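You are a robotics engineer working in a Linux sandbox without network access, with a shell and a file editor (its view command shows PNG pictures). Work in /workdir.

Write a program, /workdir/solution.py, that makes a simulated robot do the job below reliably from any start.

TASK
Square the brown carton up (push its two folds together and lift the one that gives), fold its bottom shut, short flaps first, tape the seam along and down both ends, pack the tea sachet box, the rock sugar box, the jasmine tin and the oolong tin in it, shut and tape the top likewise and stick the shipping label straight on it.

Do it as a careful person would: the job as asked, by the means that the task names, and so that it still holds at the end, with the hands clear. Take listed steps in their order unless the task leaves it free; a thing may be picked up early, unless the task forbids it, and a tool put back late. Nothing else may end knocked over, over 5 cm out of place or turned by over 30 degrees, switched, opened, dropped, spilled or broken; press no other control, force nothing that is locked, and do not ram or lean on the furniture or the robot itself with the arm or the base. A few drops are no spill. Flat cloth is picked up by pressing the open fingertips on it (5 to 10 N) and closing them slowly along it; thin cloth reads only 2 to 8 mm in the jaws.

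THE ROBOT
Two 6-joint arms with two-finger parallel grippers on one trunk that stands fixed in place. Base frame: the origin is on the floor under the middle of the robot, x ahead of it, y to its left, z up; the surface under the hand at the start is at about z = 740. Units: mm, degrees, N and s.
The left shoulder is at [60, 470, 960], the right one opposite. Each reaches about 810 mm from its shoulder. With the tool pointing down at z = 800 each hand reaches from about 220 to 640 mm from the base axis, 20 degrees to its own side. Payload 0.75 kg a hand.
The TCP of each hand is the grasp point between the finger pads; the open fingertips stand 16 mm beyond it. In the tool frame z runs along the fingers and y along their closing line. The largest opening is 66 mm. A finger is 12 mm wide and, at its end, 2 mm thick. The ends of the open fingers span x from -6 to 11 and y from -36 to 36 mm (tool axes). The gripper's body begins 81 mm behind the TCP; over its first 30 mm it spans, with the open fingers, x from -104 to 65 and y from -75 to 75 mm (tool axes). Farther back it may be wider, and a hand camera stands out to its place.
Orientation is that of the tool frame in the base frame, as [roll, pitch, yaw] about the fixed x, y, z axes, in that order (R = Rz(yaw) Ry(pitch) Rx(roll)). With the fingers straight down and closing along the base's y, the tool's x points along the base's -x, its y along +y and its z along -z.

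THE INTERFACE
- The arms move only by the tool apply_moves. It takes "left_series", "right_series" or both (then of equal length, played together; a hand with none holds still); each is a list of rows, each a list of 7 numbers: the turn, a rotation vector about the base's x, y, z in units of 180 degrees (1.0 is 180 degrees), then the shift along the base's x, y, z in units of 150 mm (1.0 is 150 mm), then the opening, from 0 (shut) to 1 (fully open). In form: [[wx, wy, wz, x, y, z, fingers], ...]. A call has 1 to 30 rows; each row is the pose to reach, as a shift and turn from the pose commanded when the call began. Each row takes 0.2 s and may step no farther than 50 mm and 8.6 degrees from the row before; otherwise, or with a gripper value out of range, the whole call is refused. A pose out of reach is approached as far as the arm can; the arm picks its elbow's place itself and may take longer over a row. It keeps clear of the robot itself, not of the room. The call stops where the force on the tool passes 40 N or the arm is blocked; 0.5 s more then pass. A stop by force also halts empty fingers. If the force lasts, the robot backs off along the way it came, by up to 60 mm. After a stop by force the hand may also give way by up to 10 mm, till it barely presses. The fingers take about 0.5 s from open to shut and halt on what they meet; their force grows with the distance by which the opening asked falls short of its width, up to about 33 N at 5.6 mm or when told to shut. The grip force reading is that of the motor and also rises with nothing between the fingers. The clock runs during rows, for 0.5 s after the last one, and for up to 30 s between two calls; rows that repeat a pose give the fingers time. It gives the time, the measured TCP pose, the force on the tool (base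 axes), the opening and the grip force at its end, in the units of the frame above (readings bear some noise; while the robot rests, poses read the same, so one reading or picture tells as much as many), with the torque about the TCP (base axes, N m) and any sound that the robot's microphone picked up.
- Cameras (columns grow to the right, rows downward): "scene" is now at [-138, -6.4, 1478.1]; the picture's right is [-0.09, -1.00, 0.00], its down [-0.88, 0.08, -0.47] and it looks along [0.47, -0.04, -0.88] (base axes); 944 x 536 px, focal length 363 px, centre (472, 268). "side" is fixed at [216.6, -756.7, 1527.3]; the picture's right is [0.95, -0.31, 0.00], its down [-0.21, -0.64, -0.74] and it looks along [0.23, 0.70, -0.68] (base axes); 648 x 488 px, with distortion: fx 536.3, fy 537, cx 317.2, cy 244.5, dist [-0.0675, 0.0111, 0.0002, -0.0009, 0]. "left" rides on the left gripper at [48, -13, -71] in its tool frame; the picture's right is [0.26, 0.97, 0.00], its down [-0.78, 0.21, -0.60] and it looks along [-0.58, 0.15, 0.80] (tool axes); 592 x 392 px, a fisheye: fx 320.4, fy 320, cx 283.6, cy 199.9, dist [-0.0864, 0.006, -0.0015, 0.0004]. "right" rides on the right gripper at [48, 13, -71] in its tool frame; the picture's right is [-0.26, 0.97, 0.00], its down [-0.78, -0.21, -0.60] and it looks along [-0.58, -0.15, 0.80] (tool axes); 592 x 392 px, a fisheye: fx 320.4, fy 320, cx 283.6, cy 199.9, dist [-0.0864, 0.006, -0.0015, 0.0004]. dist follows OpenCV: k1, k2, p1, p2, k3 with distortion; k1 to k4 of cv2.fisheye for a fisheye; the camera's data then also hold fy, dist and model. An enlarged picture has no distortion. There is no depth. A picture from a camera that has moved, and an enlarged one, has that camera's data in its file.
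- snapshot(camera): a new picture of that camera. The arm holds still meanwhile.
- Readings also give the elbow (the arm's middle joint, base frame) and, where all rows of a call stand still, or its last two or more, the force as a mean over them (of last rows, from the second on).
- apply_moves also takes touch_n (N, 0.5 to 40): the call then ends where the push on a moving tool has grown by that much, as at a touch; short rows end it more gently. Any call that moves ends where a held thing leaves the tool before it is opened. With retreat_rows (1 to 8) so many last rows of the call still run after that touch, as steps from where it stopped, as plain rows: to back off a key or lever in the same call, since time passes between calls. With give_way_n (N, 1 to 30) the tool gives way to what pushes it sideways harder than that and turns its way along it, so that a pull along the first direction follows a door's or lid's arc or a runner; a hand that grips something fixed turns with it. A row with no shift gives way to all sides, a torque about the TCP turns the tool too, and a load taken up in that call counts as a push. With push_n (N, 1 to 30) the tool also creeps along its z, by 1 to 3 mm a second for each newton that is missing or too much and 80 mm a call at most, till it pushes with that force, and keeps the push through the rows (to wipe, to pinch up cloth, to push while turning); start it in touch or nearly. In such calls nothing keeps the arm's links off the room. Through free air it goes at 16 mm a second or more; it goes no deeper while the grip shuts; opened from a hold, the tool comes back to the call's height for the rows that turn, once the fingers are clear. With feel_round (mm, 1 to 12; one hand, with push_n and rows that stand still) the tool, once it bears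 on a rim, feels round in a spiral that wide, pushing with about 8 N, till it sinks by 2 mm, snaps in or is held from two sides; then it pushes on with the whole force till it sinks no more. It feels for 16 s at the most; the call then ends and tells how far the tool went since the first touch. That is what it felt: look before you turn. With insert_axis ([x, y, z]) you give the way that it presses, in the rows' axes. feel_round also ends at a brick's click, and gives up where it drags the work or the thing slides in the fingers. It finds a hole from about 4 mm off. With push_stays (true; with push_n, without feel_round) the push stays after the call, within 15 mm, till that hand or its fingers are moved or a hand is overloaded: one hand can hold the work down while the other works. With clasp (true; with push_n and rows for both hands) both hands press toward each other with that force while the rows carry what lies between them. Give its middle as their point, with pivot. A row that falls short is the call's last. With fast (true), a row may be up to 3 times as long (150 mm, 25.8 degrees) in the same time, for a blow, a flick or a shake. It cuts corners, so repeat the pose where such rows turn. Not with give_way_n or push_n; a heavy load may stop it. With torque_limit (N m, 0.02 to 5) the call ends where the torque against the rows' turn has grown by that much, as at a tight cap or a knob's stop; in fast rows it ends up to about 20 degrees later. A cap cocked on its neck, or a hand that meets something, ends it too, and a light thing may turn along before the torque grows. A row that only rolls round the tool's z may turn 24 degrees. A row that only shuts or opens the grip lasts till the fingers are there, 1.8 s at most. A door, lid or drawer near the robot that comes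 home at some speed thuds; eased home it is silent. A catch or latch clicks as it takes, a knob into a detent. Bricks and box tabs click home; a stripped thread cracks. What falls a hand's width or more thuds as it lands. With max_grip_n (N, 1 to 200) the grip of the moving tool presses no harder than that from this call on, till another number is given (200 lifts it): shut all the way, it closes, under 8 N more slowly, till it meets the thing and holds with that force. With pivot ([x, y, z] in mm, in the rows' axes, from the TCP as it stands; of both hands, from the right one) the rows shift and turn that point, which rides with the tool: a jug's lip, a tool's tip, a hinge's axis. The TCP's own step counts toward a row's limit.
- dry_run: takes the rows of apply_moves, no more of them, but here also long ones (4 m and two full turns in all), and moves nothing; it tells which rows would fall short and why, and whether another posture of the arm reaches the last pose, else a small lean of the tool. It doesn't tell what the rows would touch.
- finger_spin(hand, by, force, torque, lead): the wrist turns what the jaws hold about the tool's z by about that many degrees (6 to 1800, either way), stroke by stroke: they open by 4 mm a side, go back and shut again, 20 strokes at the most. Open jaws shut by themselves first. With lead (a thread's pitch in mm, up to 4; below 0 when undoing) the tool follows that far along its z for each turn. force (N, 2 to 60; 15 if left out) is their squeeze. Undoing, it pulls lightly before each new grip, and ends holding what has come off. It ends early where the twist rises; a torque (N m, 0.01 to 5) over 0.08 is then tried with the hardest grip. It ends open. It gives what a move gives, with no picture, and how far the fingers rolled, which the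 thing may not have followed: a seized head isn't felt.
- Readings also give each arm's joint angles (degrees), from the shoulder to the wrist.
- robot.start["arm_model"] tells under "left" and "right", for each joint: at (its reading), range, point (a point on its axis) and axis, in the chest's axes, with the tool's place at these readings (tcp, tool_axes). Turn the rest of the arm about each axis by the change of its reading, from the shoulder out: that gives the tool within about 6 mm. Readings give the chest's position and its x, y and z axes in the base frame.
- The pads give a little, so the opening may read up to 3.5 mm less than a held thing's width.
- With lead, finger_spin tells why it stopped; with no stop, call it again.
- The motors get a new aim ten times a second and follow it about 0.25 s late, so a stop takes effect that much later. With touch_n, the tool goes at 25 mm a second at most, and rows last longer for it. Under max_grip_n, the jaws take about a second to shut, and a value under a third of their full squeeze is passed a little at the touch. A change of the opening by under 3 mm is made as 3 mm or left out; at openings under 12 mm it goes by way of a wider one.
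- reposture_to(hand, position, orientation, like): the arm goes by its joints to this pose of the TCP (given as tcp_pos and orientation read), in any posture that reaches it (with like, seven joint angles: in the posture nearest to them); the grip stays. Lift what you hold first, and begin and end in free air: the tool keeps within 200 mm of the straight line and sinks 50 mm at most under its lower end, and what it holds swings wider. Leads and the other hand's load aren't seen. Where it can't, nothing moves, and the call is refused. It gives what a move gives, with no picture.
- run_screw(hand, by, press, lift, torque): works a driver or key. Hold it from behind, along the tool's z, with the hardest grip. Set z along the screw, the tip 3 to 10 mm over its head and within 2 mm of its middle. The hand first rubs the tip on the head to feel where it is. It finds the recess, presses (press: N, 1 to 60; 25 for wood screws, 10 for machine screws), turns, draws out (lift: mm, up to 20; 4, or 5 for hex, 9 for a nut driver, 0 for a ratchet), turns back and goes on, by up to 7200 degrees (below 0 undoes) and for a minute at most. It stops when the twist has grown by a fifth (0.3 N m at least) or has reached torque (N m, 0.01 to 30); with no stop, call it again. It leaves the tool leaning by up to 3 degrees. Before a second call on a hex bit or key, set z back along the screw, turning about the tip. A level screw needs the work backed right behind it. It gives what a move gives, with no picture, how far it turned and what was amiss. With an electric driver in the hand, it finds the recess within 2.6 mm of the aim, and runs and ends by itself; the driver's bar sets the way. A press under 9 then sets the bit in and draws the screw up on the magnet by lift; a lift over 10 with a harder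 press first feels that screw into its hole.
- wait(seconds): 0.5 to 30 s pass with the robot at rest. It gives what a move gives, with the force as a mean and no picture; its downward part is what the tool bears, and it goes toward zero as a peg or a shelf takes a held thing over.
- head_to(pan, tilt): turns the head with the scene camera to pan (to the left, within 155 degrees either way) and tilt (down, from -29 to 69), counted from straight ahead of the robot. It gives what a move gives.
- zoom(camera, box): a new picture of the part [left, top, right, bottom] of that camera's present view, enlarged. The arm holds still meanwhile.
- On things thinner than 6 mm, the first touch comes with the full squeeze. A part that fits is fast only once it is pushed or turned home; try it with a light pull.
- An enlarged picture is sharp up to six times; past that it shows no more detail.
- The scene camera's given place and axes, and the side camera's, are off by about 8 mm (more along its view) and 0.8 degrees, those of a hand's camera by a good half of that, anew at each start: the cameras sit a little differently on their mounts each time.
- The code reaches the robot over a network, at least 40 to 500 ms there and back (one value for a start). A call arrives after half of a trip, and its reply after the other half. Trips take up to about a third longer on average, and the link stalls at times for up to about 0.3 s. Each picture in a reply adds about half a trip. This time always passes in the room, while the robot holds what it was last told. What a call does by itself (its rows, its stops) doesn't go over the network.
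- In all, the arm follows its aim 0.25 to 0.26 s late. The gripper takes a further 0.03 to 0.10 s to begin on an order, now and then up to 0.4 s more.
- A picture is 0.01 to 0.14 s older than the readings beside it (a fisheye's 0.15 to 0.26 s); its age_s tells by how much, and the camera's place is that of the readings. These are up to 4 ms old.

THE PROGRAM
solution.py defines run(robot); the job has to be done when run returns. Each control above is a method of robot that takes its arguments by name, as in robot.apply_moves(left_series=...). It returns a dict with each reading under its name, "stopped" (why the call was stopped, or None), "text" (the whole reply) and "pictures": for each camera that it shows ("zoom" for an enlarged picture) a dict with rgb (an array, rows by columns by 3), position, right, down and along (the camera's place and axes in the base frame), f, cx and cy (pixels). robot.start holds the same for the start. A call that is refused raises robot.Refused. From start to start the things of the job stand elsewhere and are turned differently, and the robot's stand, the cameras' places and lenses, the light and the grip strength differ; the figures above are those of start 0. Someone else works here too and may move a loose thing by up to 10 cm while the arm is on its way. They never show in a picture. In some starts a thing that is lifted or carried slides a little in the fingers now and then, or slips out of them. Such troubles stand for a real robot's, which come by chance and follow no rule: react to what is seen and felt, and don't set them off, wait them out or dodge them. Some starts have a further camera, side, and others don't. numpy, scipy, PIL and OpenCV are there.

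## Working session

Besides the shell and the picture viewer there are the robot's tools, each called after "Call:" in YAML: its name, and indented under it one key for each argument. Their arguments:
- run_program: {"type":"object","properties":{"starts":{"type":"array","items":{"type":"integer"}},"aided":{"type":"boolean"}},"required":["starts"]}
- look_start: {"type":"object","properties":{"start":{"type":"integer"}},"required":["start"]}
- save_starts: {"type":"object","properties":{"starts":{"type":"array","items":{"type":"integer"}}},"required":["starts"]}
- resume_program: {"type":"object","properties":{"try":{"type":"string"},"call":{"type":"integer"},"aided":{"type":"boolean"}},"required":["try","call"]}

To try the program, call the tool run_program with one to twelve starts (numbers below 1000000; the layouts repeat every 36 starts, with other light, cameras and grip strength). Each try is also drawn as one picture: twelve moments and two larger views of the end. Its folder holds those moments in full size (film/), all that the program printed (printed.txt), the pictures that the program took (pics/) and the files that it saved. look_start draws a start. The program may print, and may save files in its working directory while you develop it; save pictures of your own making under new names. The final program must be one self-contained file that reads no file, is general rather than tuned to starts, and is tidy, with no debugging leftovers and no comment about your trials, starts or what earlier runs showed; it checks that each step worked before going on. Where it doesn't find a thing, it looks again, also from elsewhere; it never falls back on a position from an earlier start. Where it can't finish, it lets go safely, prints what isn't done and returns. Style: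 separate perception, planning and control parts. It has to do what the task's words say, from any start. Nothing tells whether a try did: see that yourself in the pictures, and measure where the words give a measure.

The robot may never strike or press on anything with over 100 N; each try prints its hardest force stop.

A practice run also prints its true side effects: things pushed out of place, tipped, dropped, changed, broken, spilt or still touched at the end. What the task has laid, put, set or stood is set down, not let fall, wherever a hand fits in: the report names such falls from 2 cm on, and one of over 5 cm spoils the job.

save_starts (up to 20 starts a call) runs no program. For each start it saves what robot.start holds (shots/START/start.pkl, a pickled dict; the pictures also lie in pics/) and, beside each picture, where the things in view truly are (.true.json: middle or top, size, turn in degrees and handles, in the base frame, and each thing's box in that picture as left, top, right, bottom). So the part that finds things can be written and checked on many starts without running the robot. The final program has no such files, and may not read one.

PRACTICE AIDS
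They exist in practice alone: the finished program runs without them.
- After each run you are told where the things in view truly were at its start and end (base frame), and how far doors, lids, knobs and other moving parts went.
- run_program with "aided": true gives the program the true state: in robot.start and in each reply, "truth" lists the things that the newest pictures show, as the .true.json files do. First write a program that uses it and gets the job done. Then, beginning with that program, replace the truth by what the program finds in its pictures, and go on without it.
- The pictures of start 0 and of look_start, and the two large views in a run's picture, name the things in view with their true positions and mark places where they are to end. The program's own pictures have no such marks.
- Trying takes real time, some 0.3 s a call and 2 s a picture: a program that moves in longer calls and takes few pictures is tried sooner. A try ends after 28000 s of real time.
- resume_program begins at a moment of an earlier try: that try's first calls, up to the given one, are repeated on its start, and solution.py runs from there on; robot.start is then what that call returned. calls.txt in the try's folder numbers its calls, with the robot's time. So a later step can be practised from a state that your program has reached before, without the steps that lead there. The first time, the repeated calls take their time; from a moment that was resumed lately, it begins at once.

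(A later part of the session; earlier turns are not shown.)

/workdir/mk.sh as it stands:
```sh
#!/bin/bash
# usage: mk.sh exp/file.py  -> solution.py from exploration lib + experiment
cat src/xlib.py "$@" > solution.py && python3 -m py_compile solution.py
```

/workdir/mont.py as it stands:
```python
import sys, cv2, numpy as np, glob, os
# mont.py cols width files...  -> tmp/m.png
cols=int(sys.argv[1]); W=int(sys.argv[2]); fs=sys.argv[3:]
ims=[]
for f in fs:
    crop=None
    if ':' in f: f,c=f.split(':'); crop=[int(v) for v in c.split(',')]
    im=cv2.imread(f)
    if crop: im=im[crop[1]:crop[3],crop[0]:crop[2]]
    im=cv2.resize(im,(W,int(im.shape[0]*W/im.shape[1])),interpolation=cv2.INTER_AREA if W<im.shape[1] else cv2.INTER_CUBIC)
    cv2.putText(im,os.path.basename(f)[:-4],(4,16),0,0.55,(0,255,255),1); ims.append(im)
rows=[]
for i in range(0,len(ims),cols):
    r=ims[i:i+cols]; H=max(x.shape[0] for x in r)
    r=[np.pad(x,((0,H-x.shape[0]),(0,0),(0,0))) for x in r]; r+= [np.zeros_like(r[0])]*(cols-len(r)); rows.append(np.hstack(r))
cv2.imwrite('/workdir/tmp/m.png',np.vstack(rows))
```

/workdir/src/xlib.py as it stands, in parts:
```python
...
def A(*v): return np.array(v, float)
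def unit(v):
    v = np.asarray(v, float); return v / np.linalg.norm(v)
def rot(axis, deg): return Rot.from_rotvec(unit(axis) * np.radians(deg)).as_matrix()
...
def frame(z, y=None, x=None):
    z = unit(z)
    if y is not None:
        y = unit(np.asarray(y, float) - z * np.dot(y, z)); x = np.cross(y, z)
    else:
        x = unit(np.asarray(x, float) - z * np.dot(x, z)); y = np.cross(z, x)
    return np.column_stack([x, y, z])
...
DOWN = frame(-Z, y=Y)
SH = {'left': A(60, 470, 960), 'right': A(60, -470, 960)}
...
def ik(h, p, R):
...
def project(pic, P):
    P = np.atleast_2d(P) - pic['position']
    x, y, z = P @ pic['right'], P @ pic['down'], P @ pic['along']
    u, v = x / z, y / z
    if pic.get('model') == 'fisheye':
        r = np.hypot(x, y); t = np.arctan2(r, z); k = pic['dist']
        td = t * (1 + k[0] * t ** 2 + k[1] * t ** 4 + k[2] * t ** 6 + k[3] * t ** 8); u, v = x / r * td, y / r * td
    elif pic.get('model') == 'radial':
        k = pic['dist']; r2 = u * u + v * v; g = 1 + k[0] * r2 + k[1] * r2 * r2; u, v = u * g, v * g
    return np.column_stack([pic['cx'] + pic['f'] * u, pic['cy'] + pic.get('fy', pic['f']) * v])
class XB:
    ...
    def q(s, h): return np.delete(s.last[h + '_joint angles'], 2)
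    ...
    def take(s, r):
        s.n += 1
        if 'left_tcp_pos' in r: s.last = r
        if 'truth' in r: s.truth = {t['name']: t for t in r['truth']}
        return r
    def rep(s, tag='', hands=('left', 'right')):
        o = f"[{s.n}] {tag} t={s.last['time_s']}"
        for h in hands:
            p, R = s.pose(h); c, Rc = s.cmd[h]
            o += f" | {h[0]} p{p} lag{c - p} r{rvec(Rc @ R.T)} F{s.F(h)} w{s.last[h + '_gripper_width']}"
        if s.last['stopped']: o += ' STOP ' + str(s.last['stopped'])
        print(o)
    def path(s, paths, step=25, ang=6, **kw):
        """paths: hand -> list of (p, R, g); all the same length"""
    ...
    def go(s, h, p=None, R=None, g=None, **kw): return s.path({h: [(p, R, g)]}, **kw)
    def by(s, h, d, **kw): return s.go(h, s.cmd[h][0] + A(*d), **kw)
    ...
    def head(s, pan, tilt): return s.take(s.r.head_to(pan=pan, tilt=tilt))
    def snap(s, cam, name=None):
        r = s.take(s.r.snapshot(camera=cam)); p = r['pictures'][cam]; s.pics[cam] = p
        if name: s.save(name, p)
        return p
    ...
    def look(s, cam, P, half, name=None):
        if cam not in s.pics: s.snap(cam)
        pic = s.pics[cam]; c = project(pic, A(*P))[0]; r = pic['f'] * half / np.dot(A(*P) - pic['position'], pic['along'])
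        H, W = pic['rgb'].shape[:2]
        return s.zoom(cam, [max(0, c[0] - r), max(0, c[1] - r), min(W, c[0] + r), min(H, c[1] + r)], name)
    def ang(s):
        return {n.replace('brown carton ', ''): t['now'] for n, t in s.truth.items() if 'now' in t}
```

View /workdir/tmp/m.png

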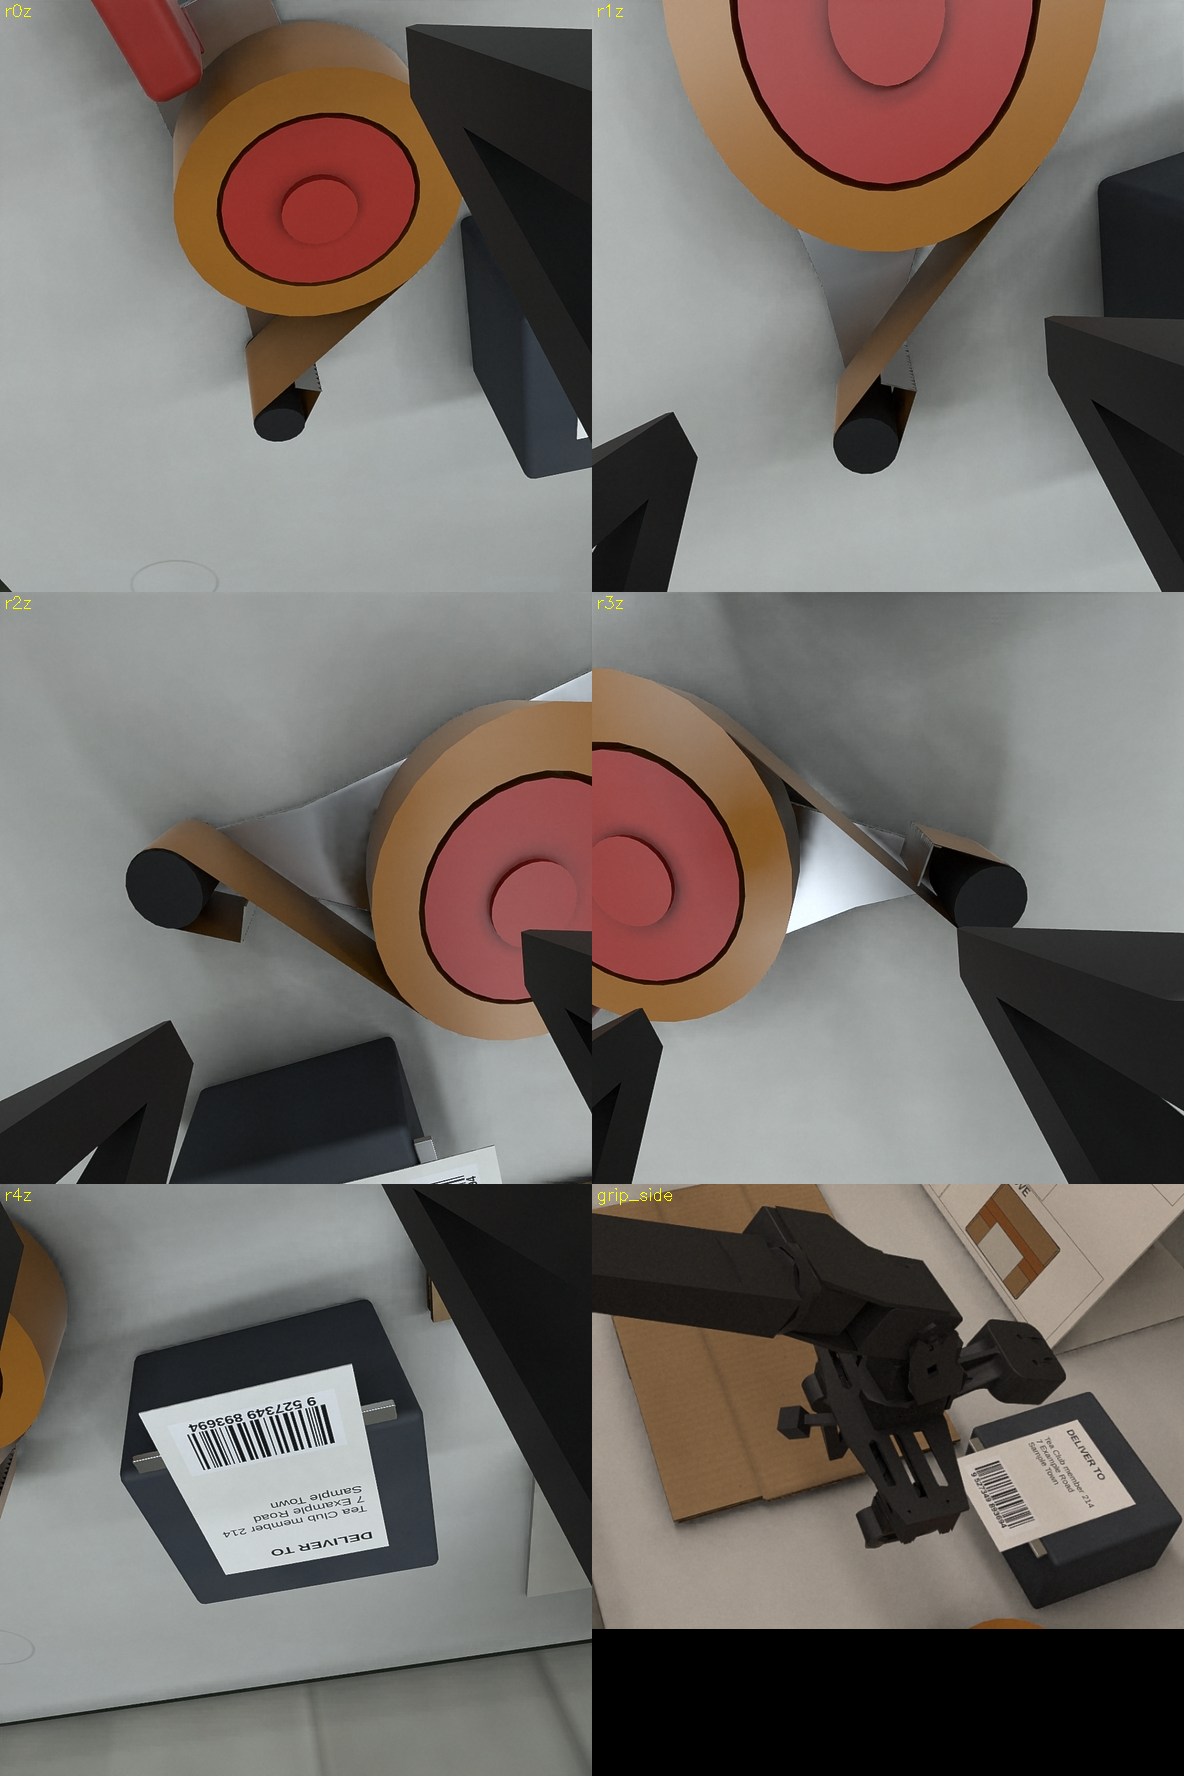

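```bash
cd /workdir; cat > dev.py << 'EOF'
import sys; sys.path.insert(0,'/workdir/src')
from xlib import *
def load(base):
    p=json.load(open(base+'.json')); p={k:(np.array(v) if isinstance(v,list) else v) for k,v in p.items()}
    p['rgb']=cv2.imread(base+'.png')[...,::-1].copy(); return p
def rect(pic,o,ex,ey,xr,yr,s=3,grid=20):
    xs=np.arange(xr[0],xr[1],1/s); ys=np.arange(yr[1],yr[0],-1/s)
    G=A(*o)+xs[None,:,None]*ex+ys[:,None,None]*ey
    uv=project(pic,G.reshape(-1,3)).reshape(len(ys),len(xs),2).astype(np.float32)
    im=cv2.remap(pic['rgb'],uv[...,0]-0.5,uv[...,1]-0.5,cv2.INTER_LINEAR)[...,::-1].copy()
    if grid:
        ov=im.copy()
        for x in range(int(np.ceil(xr[0]/grid))*grid,xr[1],grid):
            cv2.line(ov,(int((x-xr[0])*s),0),(int((x-xr[0])*s),im.shape[0]),(255,255,0),1); cv2.putText(im,str(x),(int((x-xr[0])*s)+1,10),0,0.35,(255,0,0),1)
        for y in range(int(np.ceil(yr[0]/grid))*grid,yr[1],grid):
            cv2.line(ov,(0,int((yr[1]-y)*s)),(im.shape[1],int((yr[1]-y)*s)),(255,255,0),1); cv2.putText(im,str(y),(0,int((yr[1]-y)*s)-1),0,0.35,(255,0,0),1)
        im=cv2.addWeighted(im,0.8,ov,0.2,0)
    return im
def ray(pic,u,v):
    return unit(pic['along']+pic['right']*(u-pic['cx'])/pic['f']+pic['down']*(v-pic['cy'])/pic['f'])
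def hit(pic,u,v,z):
    d=ray(pic,u,v); return pic['position']+d*(z-pic['position'][2])/d[2]
EOF
python3 - << 'EOF'
from dev import *
p=load('runs/003_start0/pics/002_zoom')
R=rot(Z,10)
a=rect(p,(464,-591,794),R[:,0],R[:,1],(-180,180),(-80,80))
p=load('runs/004_start0/r1z'); b=rect(p,(464,-591,794),R[:,0],R[:,1],(-180,180),(-80,80))
p=load('runs/004_start0/r3z'); c=rect(p,(464,-591,794),R[:,0],R[:,1],(90,180),(-50,30),s=6,grid=10)
p=load('runs/004_start0/r2z'); d=rect(p,(464,-591,794),R[:,0],R[:,1],(90,180),(-50,30),s=6,grid=10)
cv2.imwrite('tmp/m.png',np.vstack([a,b,np.hstack([c,d])]))
EOF
```

```text
(no output)
```

View /workdir/tmp/m.png

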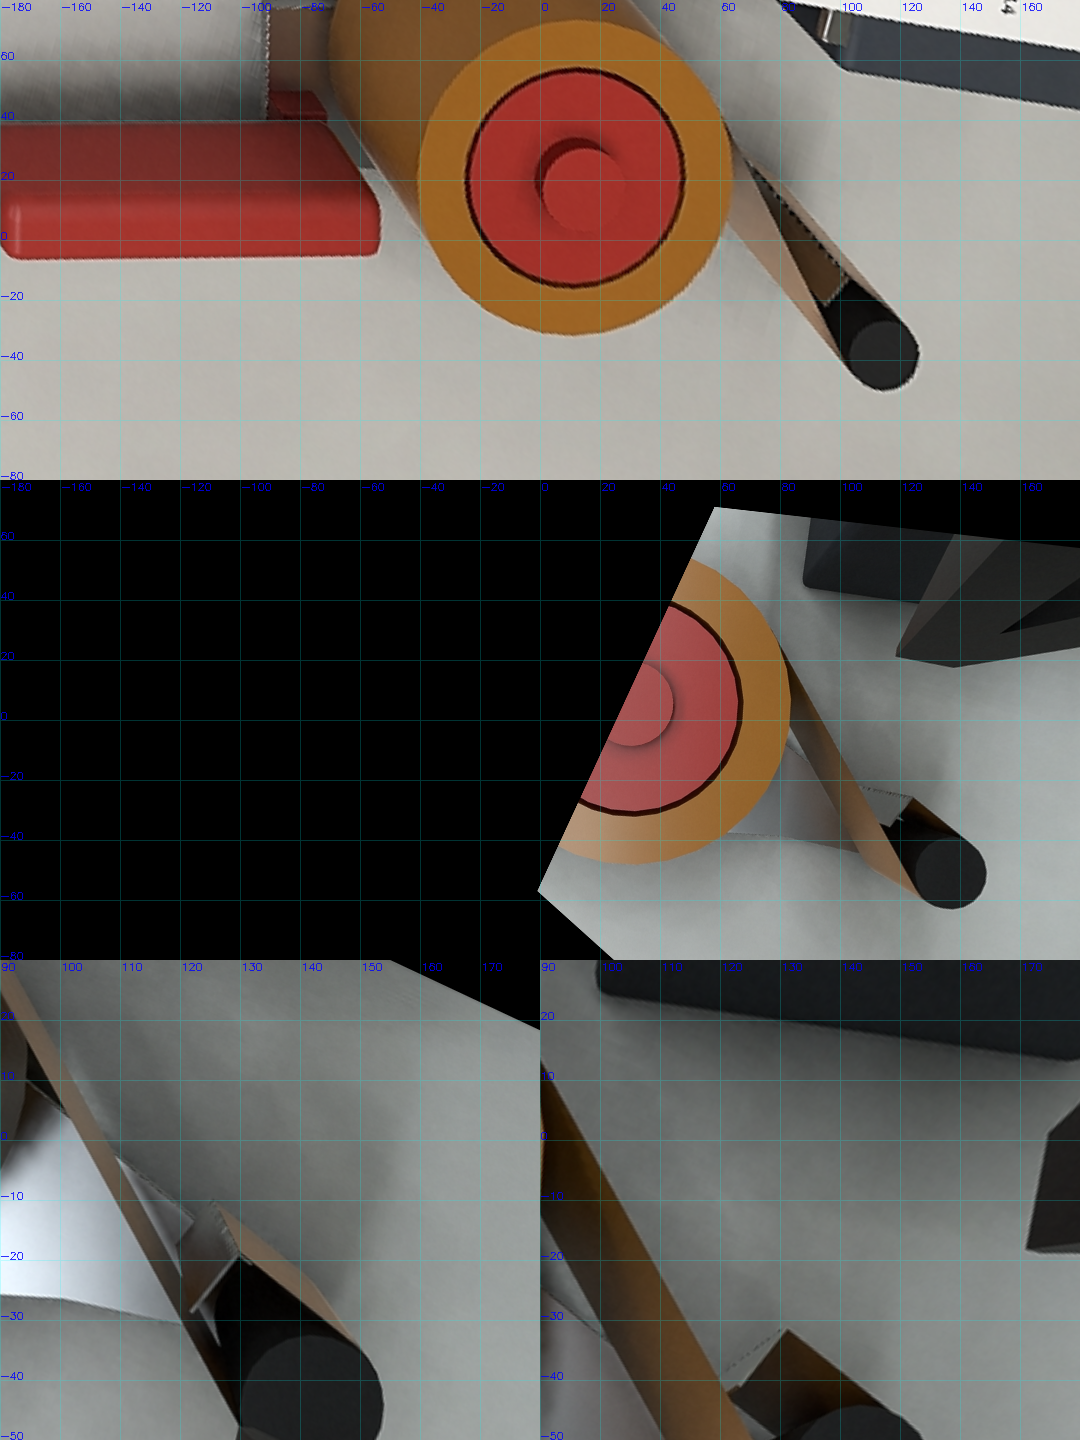

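```bash
cd /workdir
cat > exp/e2.py << 'EOF'
def run(robot):
    b = XB(robot); b.take(robot.start)
    b.head(0, 52)
    RL = frame(A(0, -0.6, -0.8), y=Y); RR = frame(A(0, 0.7, -0.7), y=Y)
    for h, R, p in (('left', RL, A(380, 185, 760)), ('right', RR, A(380, -245, 760))): print(ik(h, p, R))
    b.path({'left': [((380, 195, 800), RL, 0)], 'right': [((380, -255, 800), RR, 0)]}); b.rep('above')
    for h in SH:
        b.by(h, (0, 0, -60), touch_n=5); b.rep('touch', [h])
    b.snap('scene', 's0'); b.look('scene', (380, 170, 750), 60, 'zl'); b.look('scene', (380, -230, 750), 60, 'zr')
    b.look('side', (380, -230, 750), 80, 'zs')
    b.by('left', (0, -25, 2)); b.rep('l in'); 
    b.by('right', (0, 35, 2)); b.rep('r in'); b.snap('scene', 's1'); print(b.truth['brown carton'], b.ang())
    b.look('scene', (380, 170, 750), 60, 'zl1'); b.look('scene', (380, -230, 750), 60, 'zr1')
EOF
./mk.sh exp/e2.py
```

```text
(no output)
```

Call:
run_program:
  starts: [5]
  aided: true

```text
start 5: the program ran to its end; ended at 18 s after 14 calls; force stops 0; side effects: parcel left is still touched; picture: runs/005_start5/film.png
truly, at the start (base frame, mm): brown carton middle [380.0, 45.0, 742.0], turned -90.0 degrees; tea sachet box middle [346.0, 427.0, 761.0], turned 17.0 degrees; brown carton inside top [335.0, 45.0, 818.0], turned -90.0 degrees; rock sugar box middle [562.0, 319.0, 758.0], turned -14.0 degrees; jasmine tin middle [309.0, 283.0, 761.0], turned -109.0 degrees; oolong tin middle [415.0, 312.0, 761.0], turned -56.0 degrees; shipping label middle [535.0, -300.0, 815.0], turned -90.0 degrees; brown carton back wall middle [380.0, -105.0, 751.0], turned to 178.0 degrees (shut 90.0, open 0.0); brown carton back bottom flap middle [291.0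, -105.0, 751.0], turned to 0.0 degrees (shut 90.0, open 0.0); brown carton right bottom flap middle [295.0, -140.0, 744.0], turned to -0.0 degrees (shut 90.0, open 0.0); brown carton back top flap middle [469.0, -105.0, 751.0], turned to 0.0 degrees (shut 90.0, open 0.0); brown carton front bottom flap middle [291.0, 45.0, 742.0], turned to 0.0 degrees (shut 90.0, open 0.0); brown carton left wall middle [380.0, 80.0, 748.0], turned to 2.0 degrees (shut 90.0, open 0.0); brown carton left bottom flap middle [295.0, 80.0, 748.0], turned to 0.0 degrees (shut 90.0, open 0.0); brown carton front top flap middle [469.0, 45.0, 742.0], turned to 0.0 degrees (shut 90.0, open 0.0); brown carton left top flap middle [465.0, 80.0, 748.0], turned to 0.0 degrees (shut 90.0, open 0.0)
truly, at the end (base frame, mm): brown carton middle [380.0, 45.0, 742.0], turned -90.0 degrees; tea sachet box middle [346.0, 427.0, 761.0], turned 17.0 degrees; brown carton inside top [335.0, 45.0, 818.0], turned -90.0 degrees; rock sugar box middle [562.0, 319.0, 758.0], turned -14.0 degrees; jasmine tin middle [309.0, 283.0, 761.0], turned -109.0 degrees; oolong tin middle [420.0, 316.0, 761.0], turned -56.0 degrees; shipping label middle [535.0, -300.0, 815.0], turned -90.0 degrees; brown carton right wall middle [380.0, -140.0, 744.0], turned to 2.0 degrees (shut 90.0, open 0.0); brown carton left wall middle [380.0, 80.0, 748.0], turned to 2.0 degrees (shut 90.0, open 0.0); brown carton back wall middle [380.0, -105.0, 751.0], turned to 178.0 degrees (shut 90.0, open 0.0); brown carton right bottom flap middle [295.0, -140.0, 744.0], turned to -0.0 degrees (shut 90.0, open 0.0); brown carton left bottom flap middle [295.0, 80.0, 748.0], turned to 0.0 degrees (shut 90.0, open 0.0); brown carton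 left top flap middle [465.0, 80.0, 748.0], turned to 0.0 degrees (shut 90.0, open 0.0); brown carton back bottom flap middle [291.0, -105.0, 751.0], turned to 0.0 degrees (shut 90.0, open 0.0); brown carton front bottom flap middle [291.0, 45.0, 742.0], turned to 0.0 degrees (shut 90.0, open 0.0); brown carton back top flap middle [469.0, -105.0, 751.0], turned to 0.0 degrees (shut 90.0, open 0.0)
truly, parts that move: brown carton back wall turns from 90 (shut) to 0 (open) degrees: 178 at the start, 178 to 178 on the way, 178 at the end; brown carton back bottom flap turns from 90 (shut) to 0 (open) degrees: 0 at the start, 0 to 0 on the way, 0 at the end; brown carton right bottom flap turns from 90 (shut) to 0 (open) degrees: -0 at the start, -0 to -0 on the way, -0 at the end; brown carton back top flap turns from 90 (shut) to 0 (open) degrees: 0 at the start, 0 to 0 on the way, 0 at the end; brown carton front bottom flap turns from 90 (shut) to 0 (open) degrees: 0 at the start, 0 to 0 on the way, 0 at the end; brown carton left wall turns from 90 (shut) to 0 (open) degrees: 2 at the start, 2 to 2 on the way, 2 at the end; brown carton left bottom flap turns from 90 (shut) to 0 (open) degrees: 0 at the start, 0 to 0 on the way, 0 at the end; brown carton front top flap turns from 90 (shut) to 0 (open) degrees: 0 at the start, 0 to 0 on the way, 0 at the end
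[array([ 27.3,  32.5, 117.9,  73.7,  33.7, -37.8]), array([  27.3,   32.5,  117.9, -106.3,  -33.7,  142.2])]
[array([ 14.7,  33.3, 124. ,  81. ,  43.8, -57.3]), array([ 14.7,  33.3, 124. , -99. , -43.8, 122.7])]
[3] above t=4.8 | l p[379.9 197.6 803.6] lag[ 0.1 -2.6 -3.6] r[-0.4  0.5 -0.4] F[-0.7  1.7  1.5] w0.0 | r p[ 380.6 -254.7  810.8] lag[ -0.6  -0.3 -10.8] r[-0.7  1.   0.3] F[1.5 0.1 1.3] w0.0
[4] touch t=8.0 | l p[377.1 195.8 754.7] lag[0. 0. 0.] r[0. 0. 0.] F[ 0.7 -0.8  5. ] w0.0 STOP stopped in row 3 (left hand): the force on the tool changed by as much as was asked; the commanded pose now lies on the row's line, as far along as the tool got
[5] touch t=11.2 | r p[ 379.1 -256.5  764.7] lag[0. 0. 0.] r[0. 0. 0.] F[-0.3 -0.9  4.3] w0.0 STOP stopped in row 3 (right hand): the force on the tool changed by as much as was asked; the commanded pose now lies on the row's line, as far along as the tool got
[11] l in t=15.1 | l p[376.4 171.6 761.1] lag[ 0.7 -0.8 -4.4] r[0.2 0.  0. ] F[-2.4  1.   2.5] w0.0 | r p[ 379.1 -256.5  764.9] lag[ 0.   0.  -0.2] r[ 0.1 -0.2  0. ] F[-1.9 -0.8  2.5] w0.0
[12] r in t=16.4 | l p[377.2 170.9 761.2] lag[-0.1 -0.1 -4.5] r[0.2 0.1 0. ] F[-2.6  2.1  1.6] w0.0 | r p[ 377.9 -222.   768.4] lag[ 1.2  0.5 -1.7] r[ 0.1 -0.8  0.6] F[-2.7 -1.3  0.6] w0.0
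{'name': 'brown carton', 'centre': [380.0, 45.0, 742.0], 'size': [220.0, 101.0, 4.0], 'yaw': -90.0, 'tilt': 0, 'foot_top_z': [740.0, 743.0]} {'right wall': 2.0, 'left wall': 2.0, 'right bottom flap': -0.0, 'back wall': 178.0, 'left bottom flap': 0.0, 'right top flap': -0.0, 'left top flap': 0.0, 'back bottom flap': 0.0, 'front bottom flap': 0.0}
```

```bash
cd /workdir/runs/005_start5; python3 ../../mont.py 2 560 zl.png:200,0,750,536 zr.png:200,0,750,536 zl1.png:200,0,750,536 zr1.png:200,0,750,536 s1.png:250,130,700,400 zs.png
```

```text
(no output)
```

View /workdir/tmp/m.png

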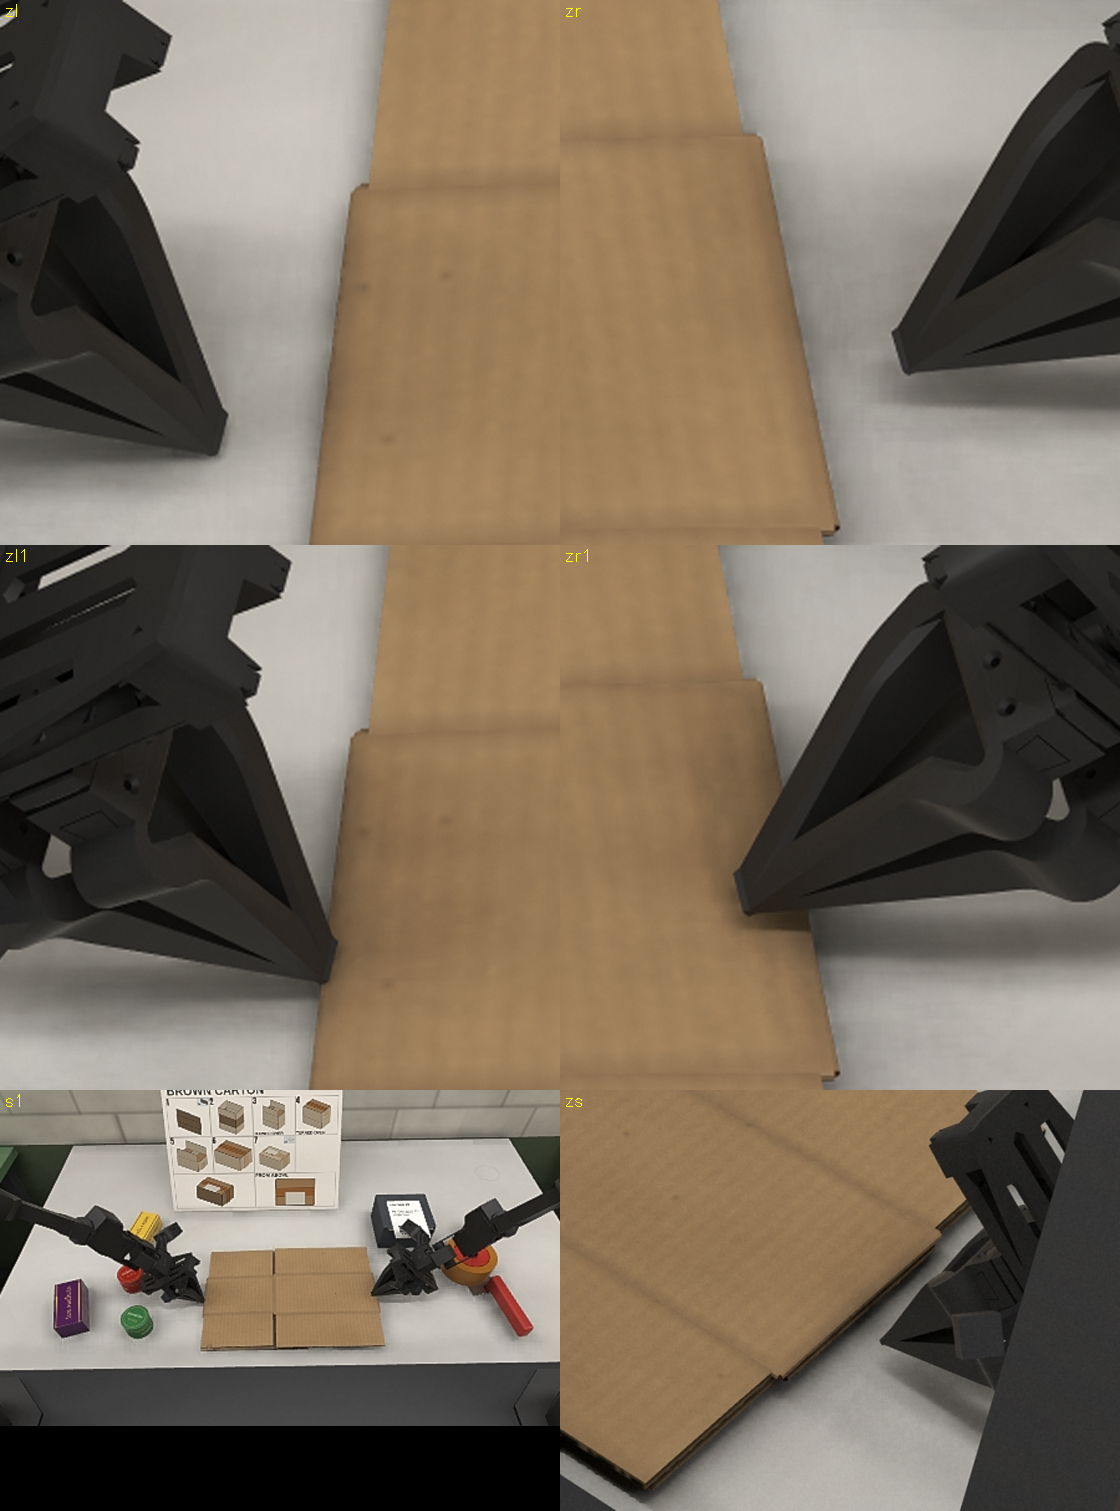

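```bash
cd /workdir; cat > exp/e3.py << 'EOF'
def run(robot):
    b = XB(robot); b.take(robot.start)
    b.head(0, 52)
    RL = frame(A(0, -0.5, -0.866), x=-Y); RR = frame(A(0, 0.5, -0.866), y=Y)
    RL = frame(A(0, -0.5, -0.866), x=Y)
    b.path({'left': [((380, 185, 800), RL, 1)], 'right': [((380, -240, 800), RR, 0)]}); b.rep('above'); print(b.q('left'), b.q('right'))
    for z in (765, 755, 750, 745, 740, 735, 730, 735, 740, 745):
        b.path({'left': [((380, 185, z), RL, 1)]*3, 'right': [((380, -240, z), RR, 0)]*3}); b.rep(z)
    b.snap('scene', 's0'); b.look('scene', (380, 170, 750), 60, 'zl'); b.look('scene', (380, -230, 750), 60, 'zr')
    b.path({'left': [((380, 165, 745), RL, 1)], 'right': [((380, -215, 745), RR, 0)]}, step=5); b.rep('in')
    b.look('scene', (380, 170, 750), 60, 'zl1'); b.look('scene', (380, -230, 750), 60, 'zr1'); print(b.truth['brown carton']['centre'], b.ang())
    for th in (5, 10, 20, 30, 45, 60, 75, 90):
        t = np.radians(th)
        p = A(380, -65 - 142 * np.cos(t) - 8 - 3*np.sin(t), 748 + 142 * np.sin(t))
        b.go('right', p, step=10); b.rep(th); print(b.truth.get('brown carton', {}).get('centre'), b.ang())
    b.snap('scene', 's1'); b.snap('side', 'd1')
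EOF
./mk.sh exp/e3.py
```

```text
(no output)
```

Call:
run_program:
  starts: [5]
  aided: true

```text
start 5: the program ran to its end; ended at 39 s after 28 calls; force stops 8, the hardest at 56 N; side effects: parcel left is still touched; picture: runs/006_start5/film.png
truly, at the start (base frame, mm): brown carton middle [380.0, 45.0, 742.0], turned -90.0 degrees; tea sachet box middle [346.0, 427.0, 761.0], turned 17.0 degrees; brown carton inside top [335.0, 45.0, 818.0], turned -90.0 degrees; rock sugar box middle [562.0, 319.0, 758.0], turned -14.0 degrees; jasmine tin middle [309.0, 283.0, 761.0], turned -109.0 degrees; oolong tin middle [415.0, 312.0, 761.0], turned -56.0 degrees; shipping label middle [535.0, -300.0, 815.0], turned -90.0 degrees; brown carton back wall middle [380.0, -105.0, 751.0], turned to 178.0 degrees (shut 90.0, open 0.0); brown carton back bottom flap middle [291.0, -105.0, 751.0], turned to 0.0 degrees (shut 90.0, open 0.0); brown carton right bottom flap middle [295.0, -140.0, 744.0], turned to -0.0 degrees (shut 90.0, open 0.0); brown carton back top flap middle [469.0, -105.0, 751.0], turned to 0.0 degrees (shut 90.0, open 0.0); brown carton front bottom flap middle [291.0, 45.0, 742.0], turned to 0.0 degrees (shut 90.0, open 0.0); brown carton left wall middle [380.0, 80.0, 748.0], turned to 2.0 degrees (shut 90.0, open 0.0); brown carton left bottom flap middle [295.0, 80.0, 748.0], turned to 0.0 degrees (shut 90.0, open 0.0); brown carton front top flap middle [469.0, 45.0, 742.0], turned to 0.0 degrees (shut 90.0, open 0.0); brown carton left top flap middle [465.0, 80.0, 748.0], turned to 0.0 degrees (shut 90.0, open 0.0)
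truly, at the end (base frame, mm): brown carton middle [402.0, 74.0, 742.0], turned -89.0 degrees; tea sachet box middle [346.0, 427.0, 761.0], turned 17.0 degrees; brown carton inside top [357.0, 73.0, 818.0], turned -89.0 degrees; rock sugar box middle [562.0, 319.0, 758.0], turned -14.0 degrees; jasmine tin middle [309.0, 283.0, 761.0], turned -109.0 degrees; oolong tin middle [415.0, 312.0, 761.0], turned -56.0 degrees; shipping label middle [535.0, -300.0, 815.0], turned -90.0 degrees; brown carton left wall middle [401.0, 109.0, 748.0], turned to 2.0 degrees (shut 90.0, open 0.0); brown carton left bottom flap middle [316.0, 108.0, 748.0], turned to 0.0 degrees (shut 90.0, open 0.0); brown carton left top flap middle [486.0, 111.0, 748.0], turned to 0.0 degrees (shut 90.0, open 0.0); brown carton back wall middle [404.0, -76.0, 751.0], turned to 178.0 degrees (shut 90.0, open 0.0); brown carton back bottom flap middle [316.0, -77.0, 751.0], turned to 0.2 degrees (shut 90.0, open 0.0); brown carton front bottom flap middle [313.0, 73.0, 742.0], turned to 0.1 degrees (shut 90.0, open 0.0); brown carton front top flap middle [491.0, 76.0, 742.0], turned to 0.0 degrees (shut 90.0, open 0.0); brown carton right bottom flap middle [320.0, -112.0, 744.0], turned to 0.2 degrees (shut 90.0, open 0.0); brown carton back top flap middle [493.0, -74.0, 751.0], turned to 0.3 degrees (shut 90.0, open 0.0)
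truly, parts that move: brown carton back wall turns from 90 (shut) to 0 (open) degrees: 178 at the start, 178 to 178 on the way, 178 at the end; brown carton back bottom flap turns from 90 (shut) to 0 (open) degrees: 0 at the start, 0 to 0.2 on the way, 0.2 at the end; brown carton right bottom flap turns from 90 (shut) to 0 (open) degrees: -0 at the start, -0 to 0.2 on the way, 0.2 at the end; brown carton back top flap turns from 90 (shut) to 0 (open) degrees: 0 at the start, 0 to 0.3 on the way, 0.3 at the end; brown carton front bottom flap turns from 90 (shut) to 0 (open) degrees: 0 at the start, 0 to 0.1 on the way, 0.1 at the end; brown carton left wall turns from 90 (shut) to 0 (open) degrees: 2 at the start, 2 to 2.1 on the way, 2 at the end; brown carton left bottom flap turns from 90 (shut) to 0 (open) degrees: 0 at the start, 0 to 0 on the way, 0 at the end; brown carton front top flap turns from 90 (shut) to 0 (open) degrees: 0 at the start, 0 to 0 on the way, 0 at the end

[380.0, 53.0, 749.0] {'left wall': 2.0, 'right bottom flap': -0.0, 'back wall': 178.0, 'left bottom flap': 0.0, 'left top flap': 0.0, 'back bottom flap': 0.0, 'back top flap': 0.0, 'front bottom flap': 0.0, 'front top flap': 0.0}
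[23] 30 t=29.7 | l p[387.9 182.5 761.2] lag[-3.2 -5.5  0.6] r[ 0.2 -0.6 -1.6] F[0.1 6.4 5.5] w65.7 | r p[ 377.6 -212.6  803. ] lag[ 2.4 15.1 16. ] r[ 1.8 -1.7  0.9] F[ -1.2 -11.   -2.2] w0.0
[381.0, 56.0, 755.0] {'left wall': 2.0, 'right bottom flap': -0.0, 'left bottom flap': 0.0, 'back wall': 178.0, 'left top flap': 0.0, 'back bottom flap': 0.0, 'front bottom flap': 0.0, 'back top flap': 0.0, 'front top flap': 0.0}
[24] 45 t=31.4 | l p[392.1 188.6 761.1] lag[ -7.4 -11.6   0.7] r[ 0.  -0.8 -2.7] F[ 1.3 14.8  9.5] w65.7 | r p[ 381.9 -200.   829.5] lag[-1.9 24.5 18.9] r[ 2.6 -1.8  1.6] F[ -2.6 -22.4   0.9] w0.0
[386.0, 63.0, 762.0] {'left wall': 2.0, 'left bottom flap': 0.0, 'right bottom flap': -0.0, 'back wall': 178.0, 'left top flap': 0.0, 'back bottom flap': 0.0, 'front bottom flap': 0.0, 'back top flap': 0.0, 'front top flap': 0.0}
[25] 60 t=33.0 | l p[399.2 197.5 761. ] lag[-14.5 -20.5   0.8] r[-0.3 -0.9 -4.7] F[ 1.2 24.4 12.1] w65.7 | r p[ 392.4 -184.4  849.1] lag[-12.4  37.8  21.9] r[ 3.6 -1.5  2.1] F[ -4.5 -34.    5.9] w0.0
[395.0, 74.0, 768.0] {'left wall': 2.1, 'left bottom flap': 0.0, 'right bottom flap': -0.0, 'back wall': 178.0, 'left top flap': 0.0, 'front bottom flap': 0.0, 'back bottom flap': 0.0, 'back top flap': 0.0, 'front top flap': 0.0}
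[26] 75 t=34.5 | l p[402.8 201.7 761.8] lag[-18.1 -24.7   0. ] r[-0.3 -0.7 -5.5] F[-0.7  1.4  1.4] w66.0 | r p[ 406.1 -180.1  860.8] lag[0. 0. 0.] r[0. 0. 0.] F[2.  2.2 0.5] w0.0 STOP stopped in row 4 (right hand): the force on the tool passed its limit at 40 N (the readings are from after the stop); the commanded pose is now the measured one
[402.0, 75.0, 742.0] {'left wall': 2.0, 'left bottom flap': 0.0, 'left top flap': 0.0, 'back wall': 178.0, 'front bottom flap': 0.1, 'front top flap': 0.0, 'right bottom flap': 0.2, 'back bottom flap': 0.2, 'back top flap': 0.3}
[27] 90 t=37.8 | l p[402.  200.6 761.7] lag[-17.3 -23.6   0.1] r[-0.3 -0.7 -5.3] F[0.3 2.  0.5] w66.0 | r p[380.4 -78.4 891.8] lag[-0.4  2.4 -1.8] r[-0.4  0.2  0.1] F[-3.3 -2.8 -0.3] w0.0
[402.0, 74.0, 742.0] {'left wall': 2.0, 'left bottom flap': 0.0, 'left top flap': 0.0, 'back wall': 178.0, 'back bottom flap': 0.2, 'front bottom flap': 0.1, 'front top flap': 0.0, 'right bottom flap': 0.2, 'back top flap': 0.3}
```

```bash
cd /workdir/runs/006_start5; cut -c1-260 printed.txt | head -24; python3 ../../mont.py 2 460 zl1.png:200,0,750,536 zr1.png:200,0,750,536
```

```text
[3] above t=5.5 | l p[378.4 188.9 802.4] lag[ 1.6 -3.9 -2.4] r[ 0.4 -0.5  0.1] F[-2.2  2.2  1.4] w66.0 | r p[ 379.3 -240.5  810.9] lag[  0.7   0.5 -10.9] r[-1.   0.6 -0. ] F[1.5 0.1 1.7] w0.0
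[  29.3   24.5  116.6   51.4   34.7 -102.9] [ 21.7  20.3 122.4  52.8  36.7 -21.8]
[4] 765 t=7.2 | l p[377.2 187.9 768.2] lag[ 2.8 -2.9 -3.2] r[ 0.7 -0.7  0.2] F[-1.2  1.7  2.3] w66.0 | r p[ 378.9 -240.7  775.1] lag[  1.1   0.7 -10.1] r[-1.2  0.4  0.2] F[-1.2 -0.2  1.5] w0.0
[5] 755 t=8.6 | l p[377.6 188.  760.8] lag[ 2.4 -3.  -5.8] r[ 0.9 -0.6  0.2] F[-5.   5.8  7.5] w65.4 | r p[ 379.1 -241.   765.4] lag[  0.9   1.  -10.4] r[-1.2  0.5  0.3] F[1.2 0.2 2.8] w0.0
[6] 750 t=10.0 | l p[378.9 187.7 760.4] lag[  1.1  -2.7 -10.4] r[ 1.2 -0.4  0.3] F[-8.6 12.  21.2] w66.0 | r p[ 377.9 -241.2  760.4] lag[  2.1   1.2 -10.4] r[-1.1  0.3  0.3] F[-0.2 -1.6  1.7] w0.0
[7] 745 t=11.5 | l p[379.  187.6 760.3] lag[  1.   -2.6 -15.3] r[ 1.5 -0.3  0.3] F[-13.6  18.2  32. ] w66.0 | r p[ 377.7 -241.5  755.5] lag[  2.3   1.5 -10.5] r[-1.2  0.3  0.4] F[-0.9 -0.1  1.8] w0.0
[8] 740 t=12.7 | l p[379.  187.9 760.5] lag[0. 0. 0.] r[0. 0. 0.] F[-1.3  3.3  7.6] w66.0 | r p[ 377.6 -241.4  755.5] lag[0. 0. 0.] r[0. 0. 0.] F[-3.9 -5.2 10.9] w0.0 STOP stopped in row 2 (left hand): the force on the tool passed its limit at 46 N (the readin
[9] 735 t=14.0 | l p[379.1 187.5 760.6] lag[0. 0. 0.] r[0. 0. 0.] F[-2.1  4.9 10.5] w66.0 | r p[ 378.2 -241.1  755.5] lag[0. 0. 0.] r[0. 0. 0.] F[-3.8 -5.1  9.7] w0.0 STOP stopped in row 3 (left hand): the force on the tool passed its limit at 46 N (the readin
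[10] 730 t=15.4 | l p[379.8 186.9 760.8] lag[0. 0. 0.] r[0. 0. 0.] F[-3.3  6.9 11.5] w66.0 | r p[ 378.6 -240.7  755.5] lag[0. 0. 0.] r[0. 0. 0.] F[-4.8 -6.3 10.3] w0.0 STOP stopped in row 3 (left hand): the force on the tool passed its limit at 52 N (the readi
[11] 735 t=16.9 | l p[380.4 186.8 760.8] lag[0. 0. 0.] r[0. 0. 0.] F[-2.8  5.2 11.2] w66.0 | r p[ 378.7 -240.4  755.7] lag[0. 0. 0.] r[0. 0. 0.] F[-3.1 -3.8  6.7] w0.0 STOP stopped in row 3 (left hand): the force on the tool passed its limit at 56 N (the readi
[12] 740 t=18.2 | l p[380.5 186.6 760.7] lag[0. 0. 0.] r[0. 0. 0.] F[-2.5  6.5 10.5] w66.0 | r p[ 380.4 -240.2  755.4] lag[0. 0. 0.] r[0. 0. 0.] F[-3.8 -5.8 11.6] w0.0 STOP stopped in row 3 (left hand): the force on the tool passed its limit at 51 N (the readi
[13] 745 t=19.6 | l p[380.5 186.8 760.6] lag[0. 0. 0.] r[0. 0. 0.] F[-2.7  4.5  9.1] w66.0 | r p[ 380.4 -239.9  755.7] lag[0. 0. 0.] r[0. 0. 0.] F[-4.  -4.5  9.2] w0.0 STOP stopped in row 3 (left hand): the force on the tool passed its limit at 42 N (the readi
[17] in t=23.4 | l p[384.7 177.  761.8] lag[0. 0. 0.] r[0. 0. 0.] F[-1.2  2.   1.6] w66.0 | r p[ 383.8 -228.9  755.9] lag[0. 0. 0.] r[0. 0. 0.] F[-1.9 -0.9  8.9] w0.0 STOP stopped in row 6 (left hand): the force on the tool passed its limit at 40 N (the readin
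[380.0, 46.0, 742.0] {'left wall': 2.0, 'right bottom flap': -0.0, 'back wall': 178.0, 'left bottom flap': 0.0, 'left top flap': 0.0, 'back bottom flap': 0.0, 'back top flap': 0.0, 'front bottom flap': 0.0, 'front top flap': 0.0}
[20] 5 t=25.7 | l p[386.1 179.6 761.6] lag[-1.4 -2.6  0.2] r[ 0.3 -0.4 -1.1] F[1.1 1.9 2.6] w66.0 | r p[ 379.9 -222.2  756.5] lag[0.1 7.5 3.9] r[ 0.4 -0.5  0.7] F[ 1.4 -6.6  4. ] w0.0
[381.0, 52.0, 742.0] {'left wall': 2.0, 'right bottom flap': -0.0, 'back wall': 178.0, 'left bottom flap': 0.0, 'left top flap': 0.0, 'back bottom flap': 0.0, 'back top flap': 0.0, 'front bottom flap': 0.0, 'front top flap': 0.0}
[21] 10 t=26.9 | l p[386.2 179.9 761.6] lag[-1.5 -2.9  0.2] r[ 0.3 -0.4 -1.2] F[1.9 2.1 3.3] w66.0 | r p[ 376.7 -220.9  761. ] lag[ 3.3  7.5 11.7] r[ 1.  -1.2  0.5] F[ 0.9 -2.7 -3.2] w0.0
[380.0, 53.0, 743.0] {'left wall': 2.0, 'right bottom flap': -0.0, 'back wall': 178.0, 'left bottom flap': 0.0, 'left top flap': 0.0, 'back bottom flap': 0.0, 'back top flap': 0.0, 'front bottom flap': 0.0, 'front top flap': 0.0}
[22] 20 t=28.3 | l p[386.1 180.3 761.3] lag[-1.4 -3.3  0.5] r[ 0.2 -0.5 -1.3] F[0.2 2.1 3.3] w66.0 | r p[ 375.4 -218.1  782.1] lag[ 4.6 10.6 14.5] r[ 1.4 -1.6  0.6] F[-0.9 -5.5 -2.4] w0.0
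[380.0, 53.0, 749.0] {'left wall': 2.0, 'right bottom flap': -0.0, 'back wall': 178.0, 'left bottom flap': 0.0, 'left top flap': 0.0, 'back bottom flap': 0.0, 'back top flap': 0.0, 'front bottom flap': 0.0, 'front top flap': 0.0}
[23] 30 t=29.7 | l p[387.9 182.5 761.2] lag[-3.2 -5.5  0.6] r[ 0.2 -0.6 -1.6] F[0.1 6.4 5.5] w65.7 | r p[ 377.6 -212.6  803. ] lag[ 2.4 15.1 16. ] r[ 1.8 -1.7  0.9] F[ -1.2 -11.   -2.2] w0.0
[381.0, 56.0, 755.0] {'left wall': 2.0, 'right bottom flap': -0.0, 'left bottom flap': 0.0, 'back wall': 178.0, 'left top flap': 0.0, 'back bottom flap': 0.0, 'front bottom flap': 0.0, 'back top flap': 0.0, 'front top flap': 0.0}
[24] 45 t=31.4 | l p[392.1 188.6 761.1] lag[ -7.4 -11.6   0.7] r[ 0.  -0.8 -2.7] F[ 1.3 14.8  9.5] w65.7 | r p[ 381.9 -200.   829.5] lag[-1.9 24.5 18.9] r[ 2.6 -1.8  1.6] F[ -2.6 -22.4   0.9] w0.0
[386.0, 63.0, 762.0] {'left wall': 2.0, 'left bottom flap': 0.0, 'right bottom flap': -0.0, 'back wall': 178.0, 'left top flap': 0.0, 'back bottom flap': 0.0, 'front bottom flap': 0.0, 'back top flap': 0.0, 'front top flap': 0.0}
```

View /workdir/tmp/m.png

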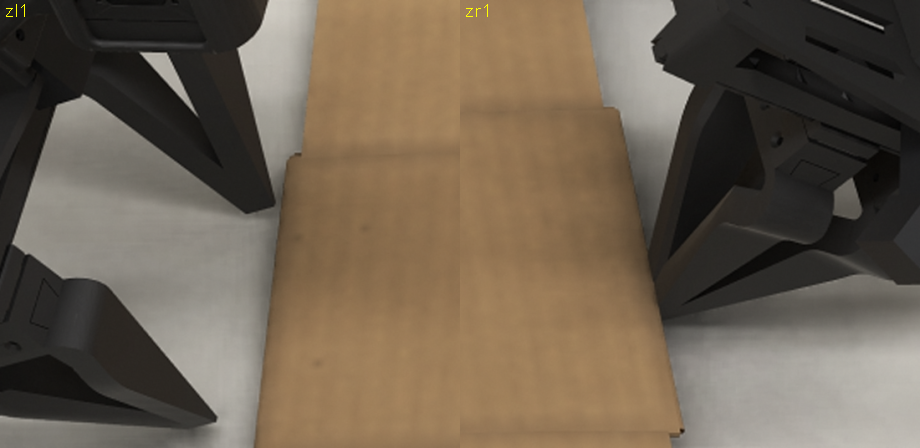

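```bash
cd /workdir; python3 - << 'EOF'
s=open('src/xlib.py').read()
s=s.replace("""if s.last['stopped']: o += ' STOP ' + str(s.last['stopped'])""","""if s.last['stopped']: o += ' STOP ' + str(s.last['stopped'])[:75]""")
s=s.replace("""        return {n.replace('brown carton ', ''): t['now'] for n, t in s.truth.items() if 'now' in t}""",
"""        return ' '.join(sorted(''.join(w[0] for w in n.split()[2:]).upper() + ':%.0f' % t['now'] for n, t in s.truth.items() if 'now' in t)) + ' ' + str([(t['centre'], t['yaw'], t['tilt']) for n, t in s.truth.items() if n == 'brown carton'])""")
open('src/xlib.py','w').write(s)
EOF
cat > exp/e4.py << 'EOF'
def run(robot):
    b = XB(robot); b.take(robot.start)
    b.head(0, 52)
    RL = rot(X, -22) @ DOWN; RR = rot(X, 22) @ DOWN
    b.path({'left': [((380, 180, 800), RL, 0)], 'right': [((380, -240, 800), RR, 0)]}); b.rep('above')
    b.path({'left': [((382, 180, 752), RL, 0)], 'right': [((382, -240, 745), RR, 0)]}); b.rep('down')
    b.snap('scene', 's0')
    for d in (15, 25, 30, 35, 40, 45, 50, 54):
        b.path({'left': [((382, 180 - d, 752), RL, 0)]*2, 'right': [((382, -240 + d, 747), RR, 0)]*2}, step=8); b.rep(d); print(b.truth['brown carton left wall']['now'], b.ang())
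        if d in (25, 45): b.look('scene', (380, 170, 750), 40, 'zl%d' % d); b.look('scene', (380, -230, 750), 40, 'zr%d' % d)
        if b.last['stopped']: break
EOF
./mk.sh exp/e4.py
```

```text
(no output)
```

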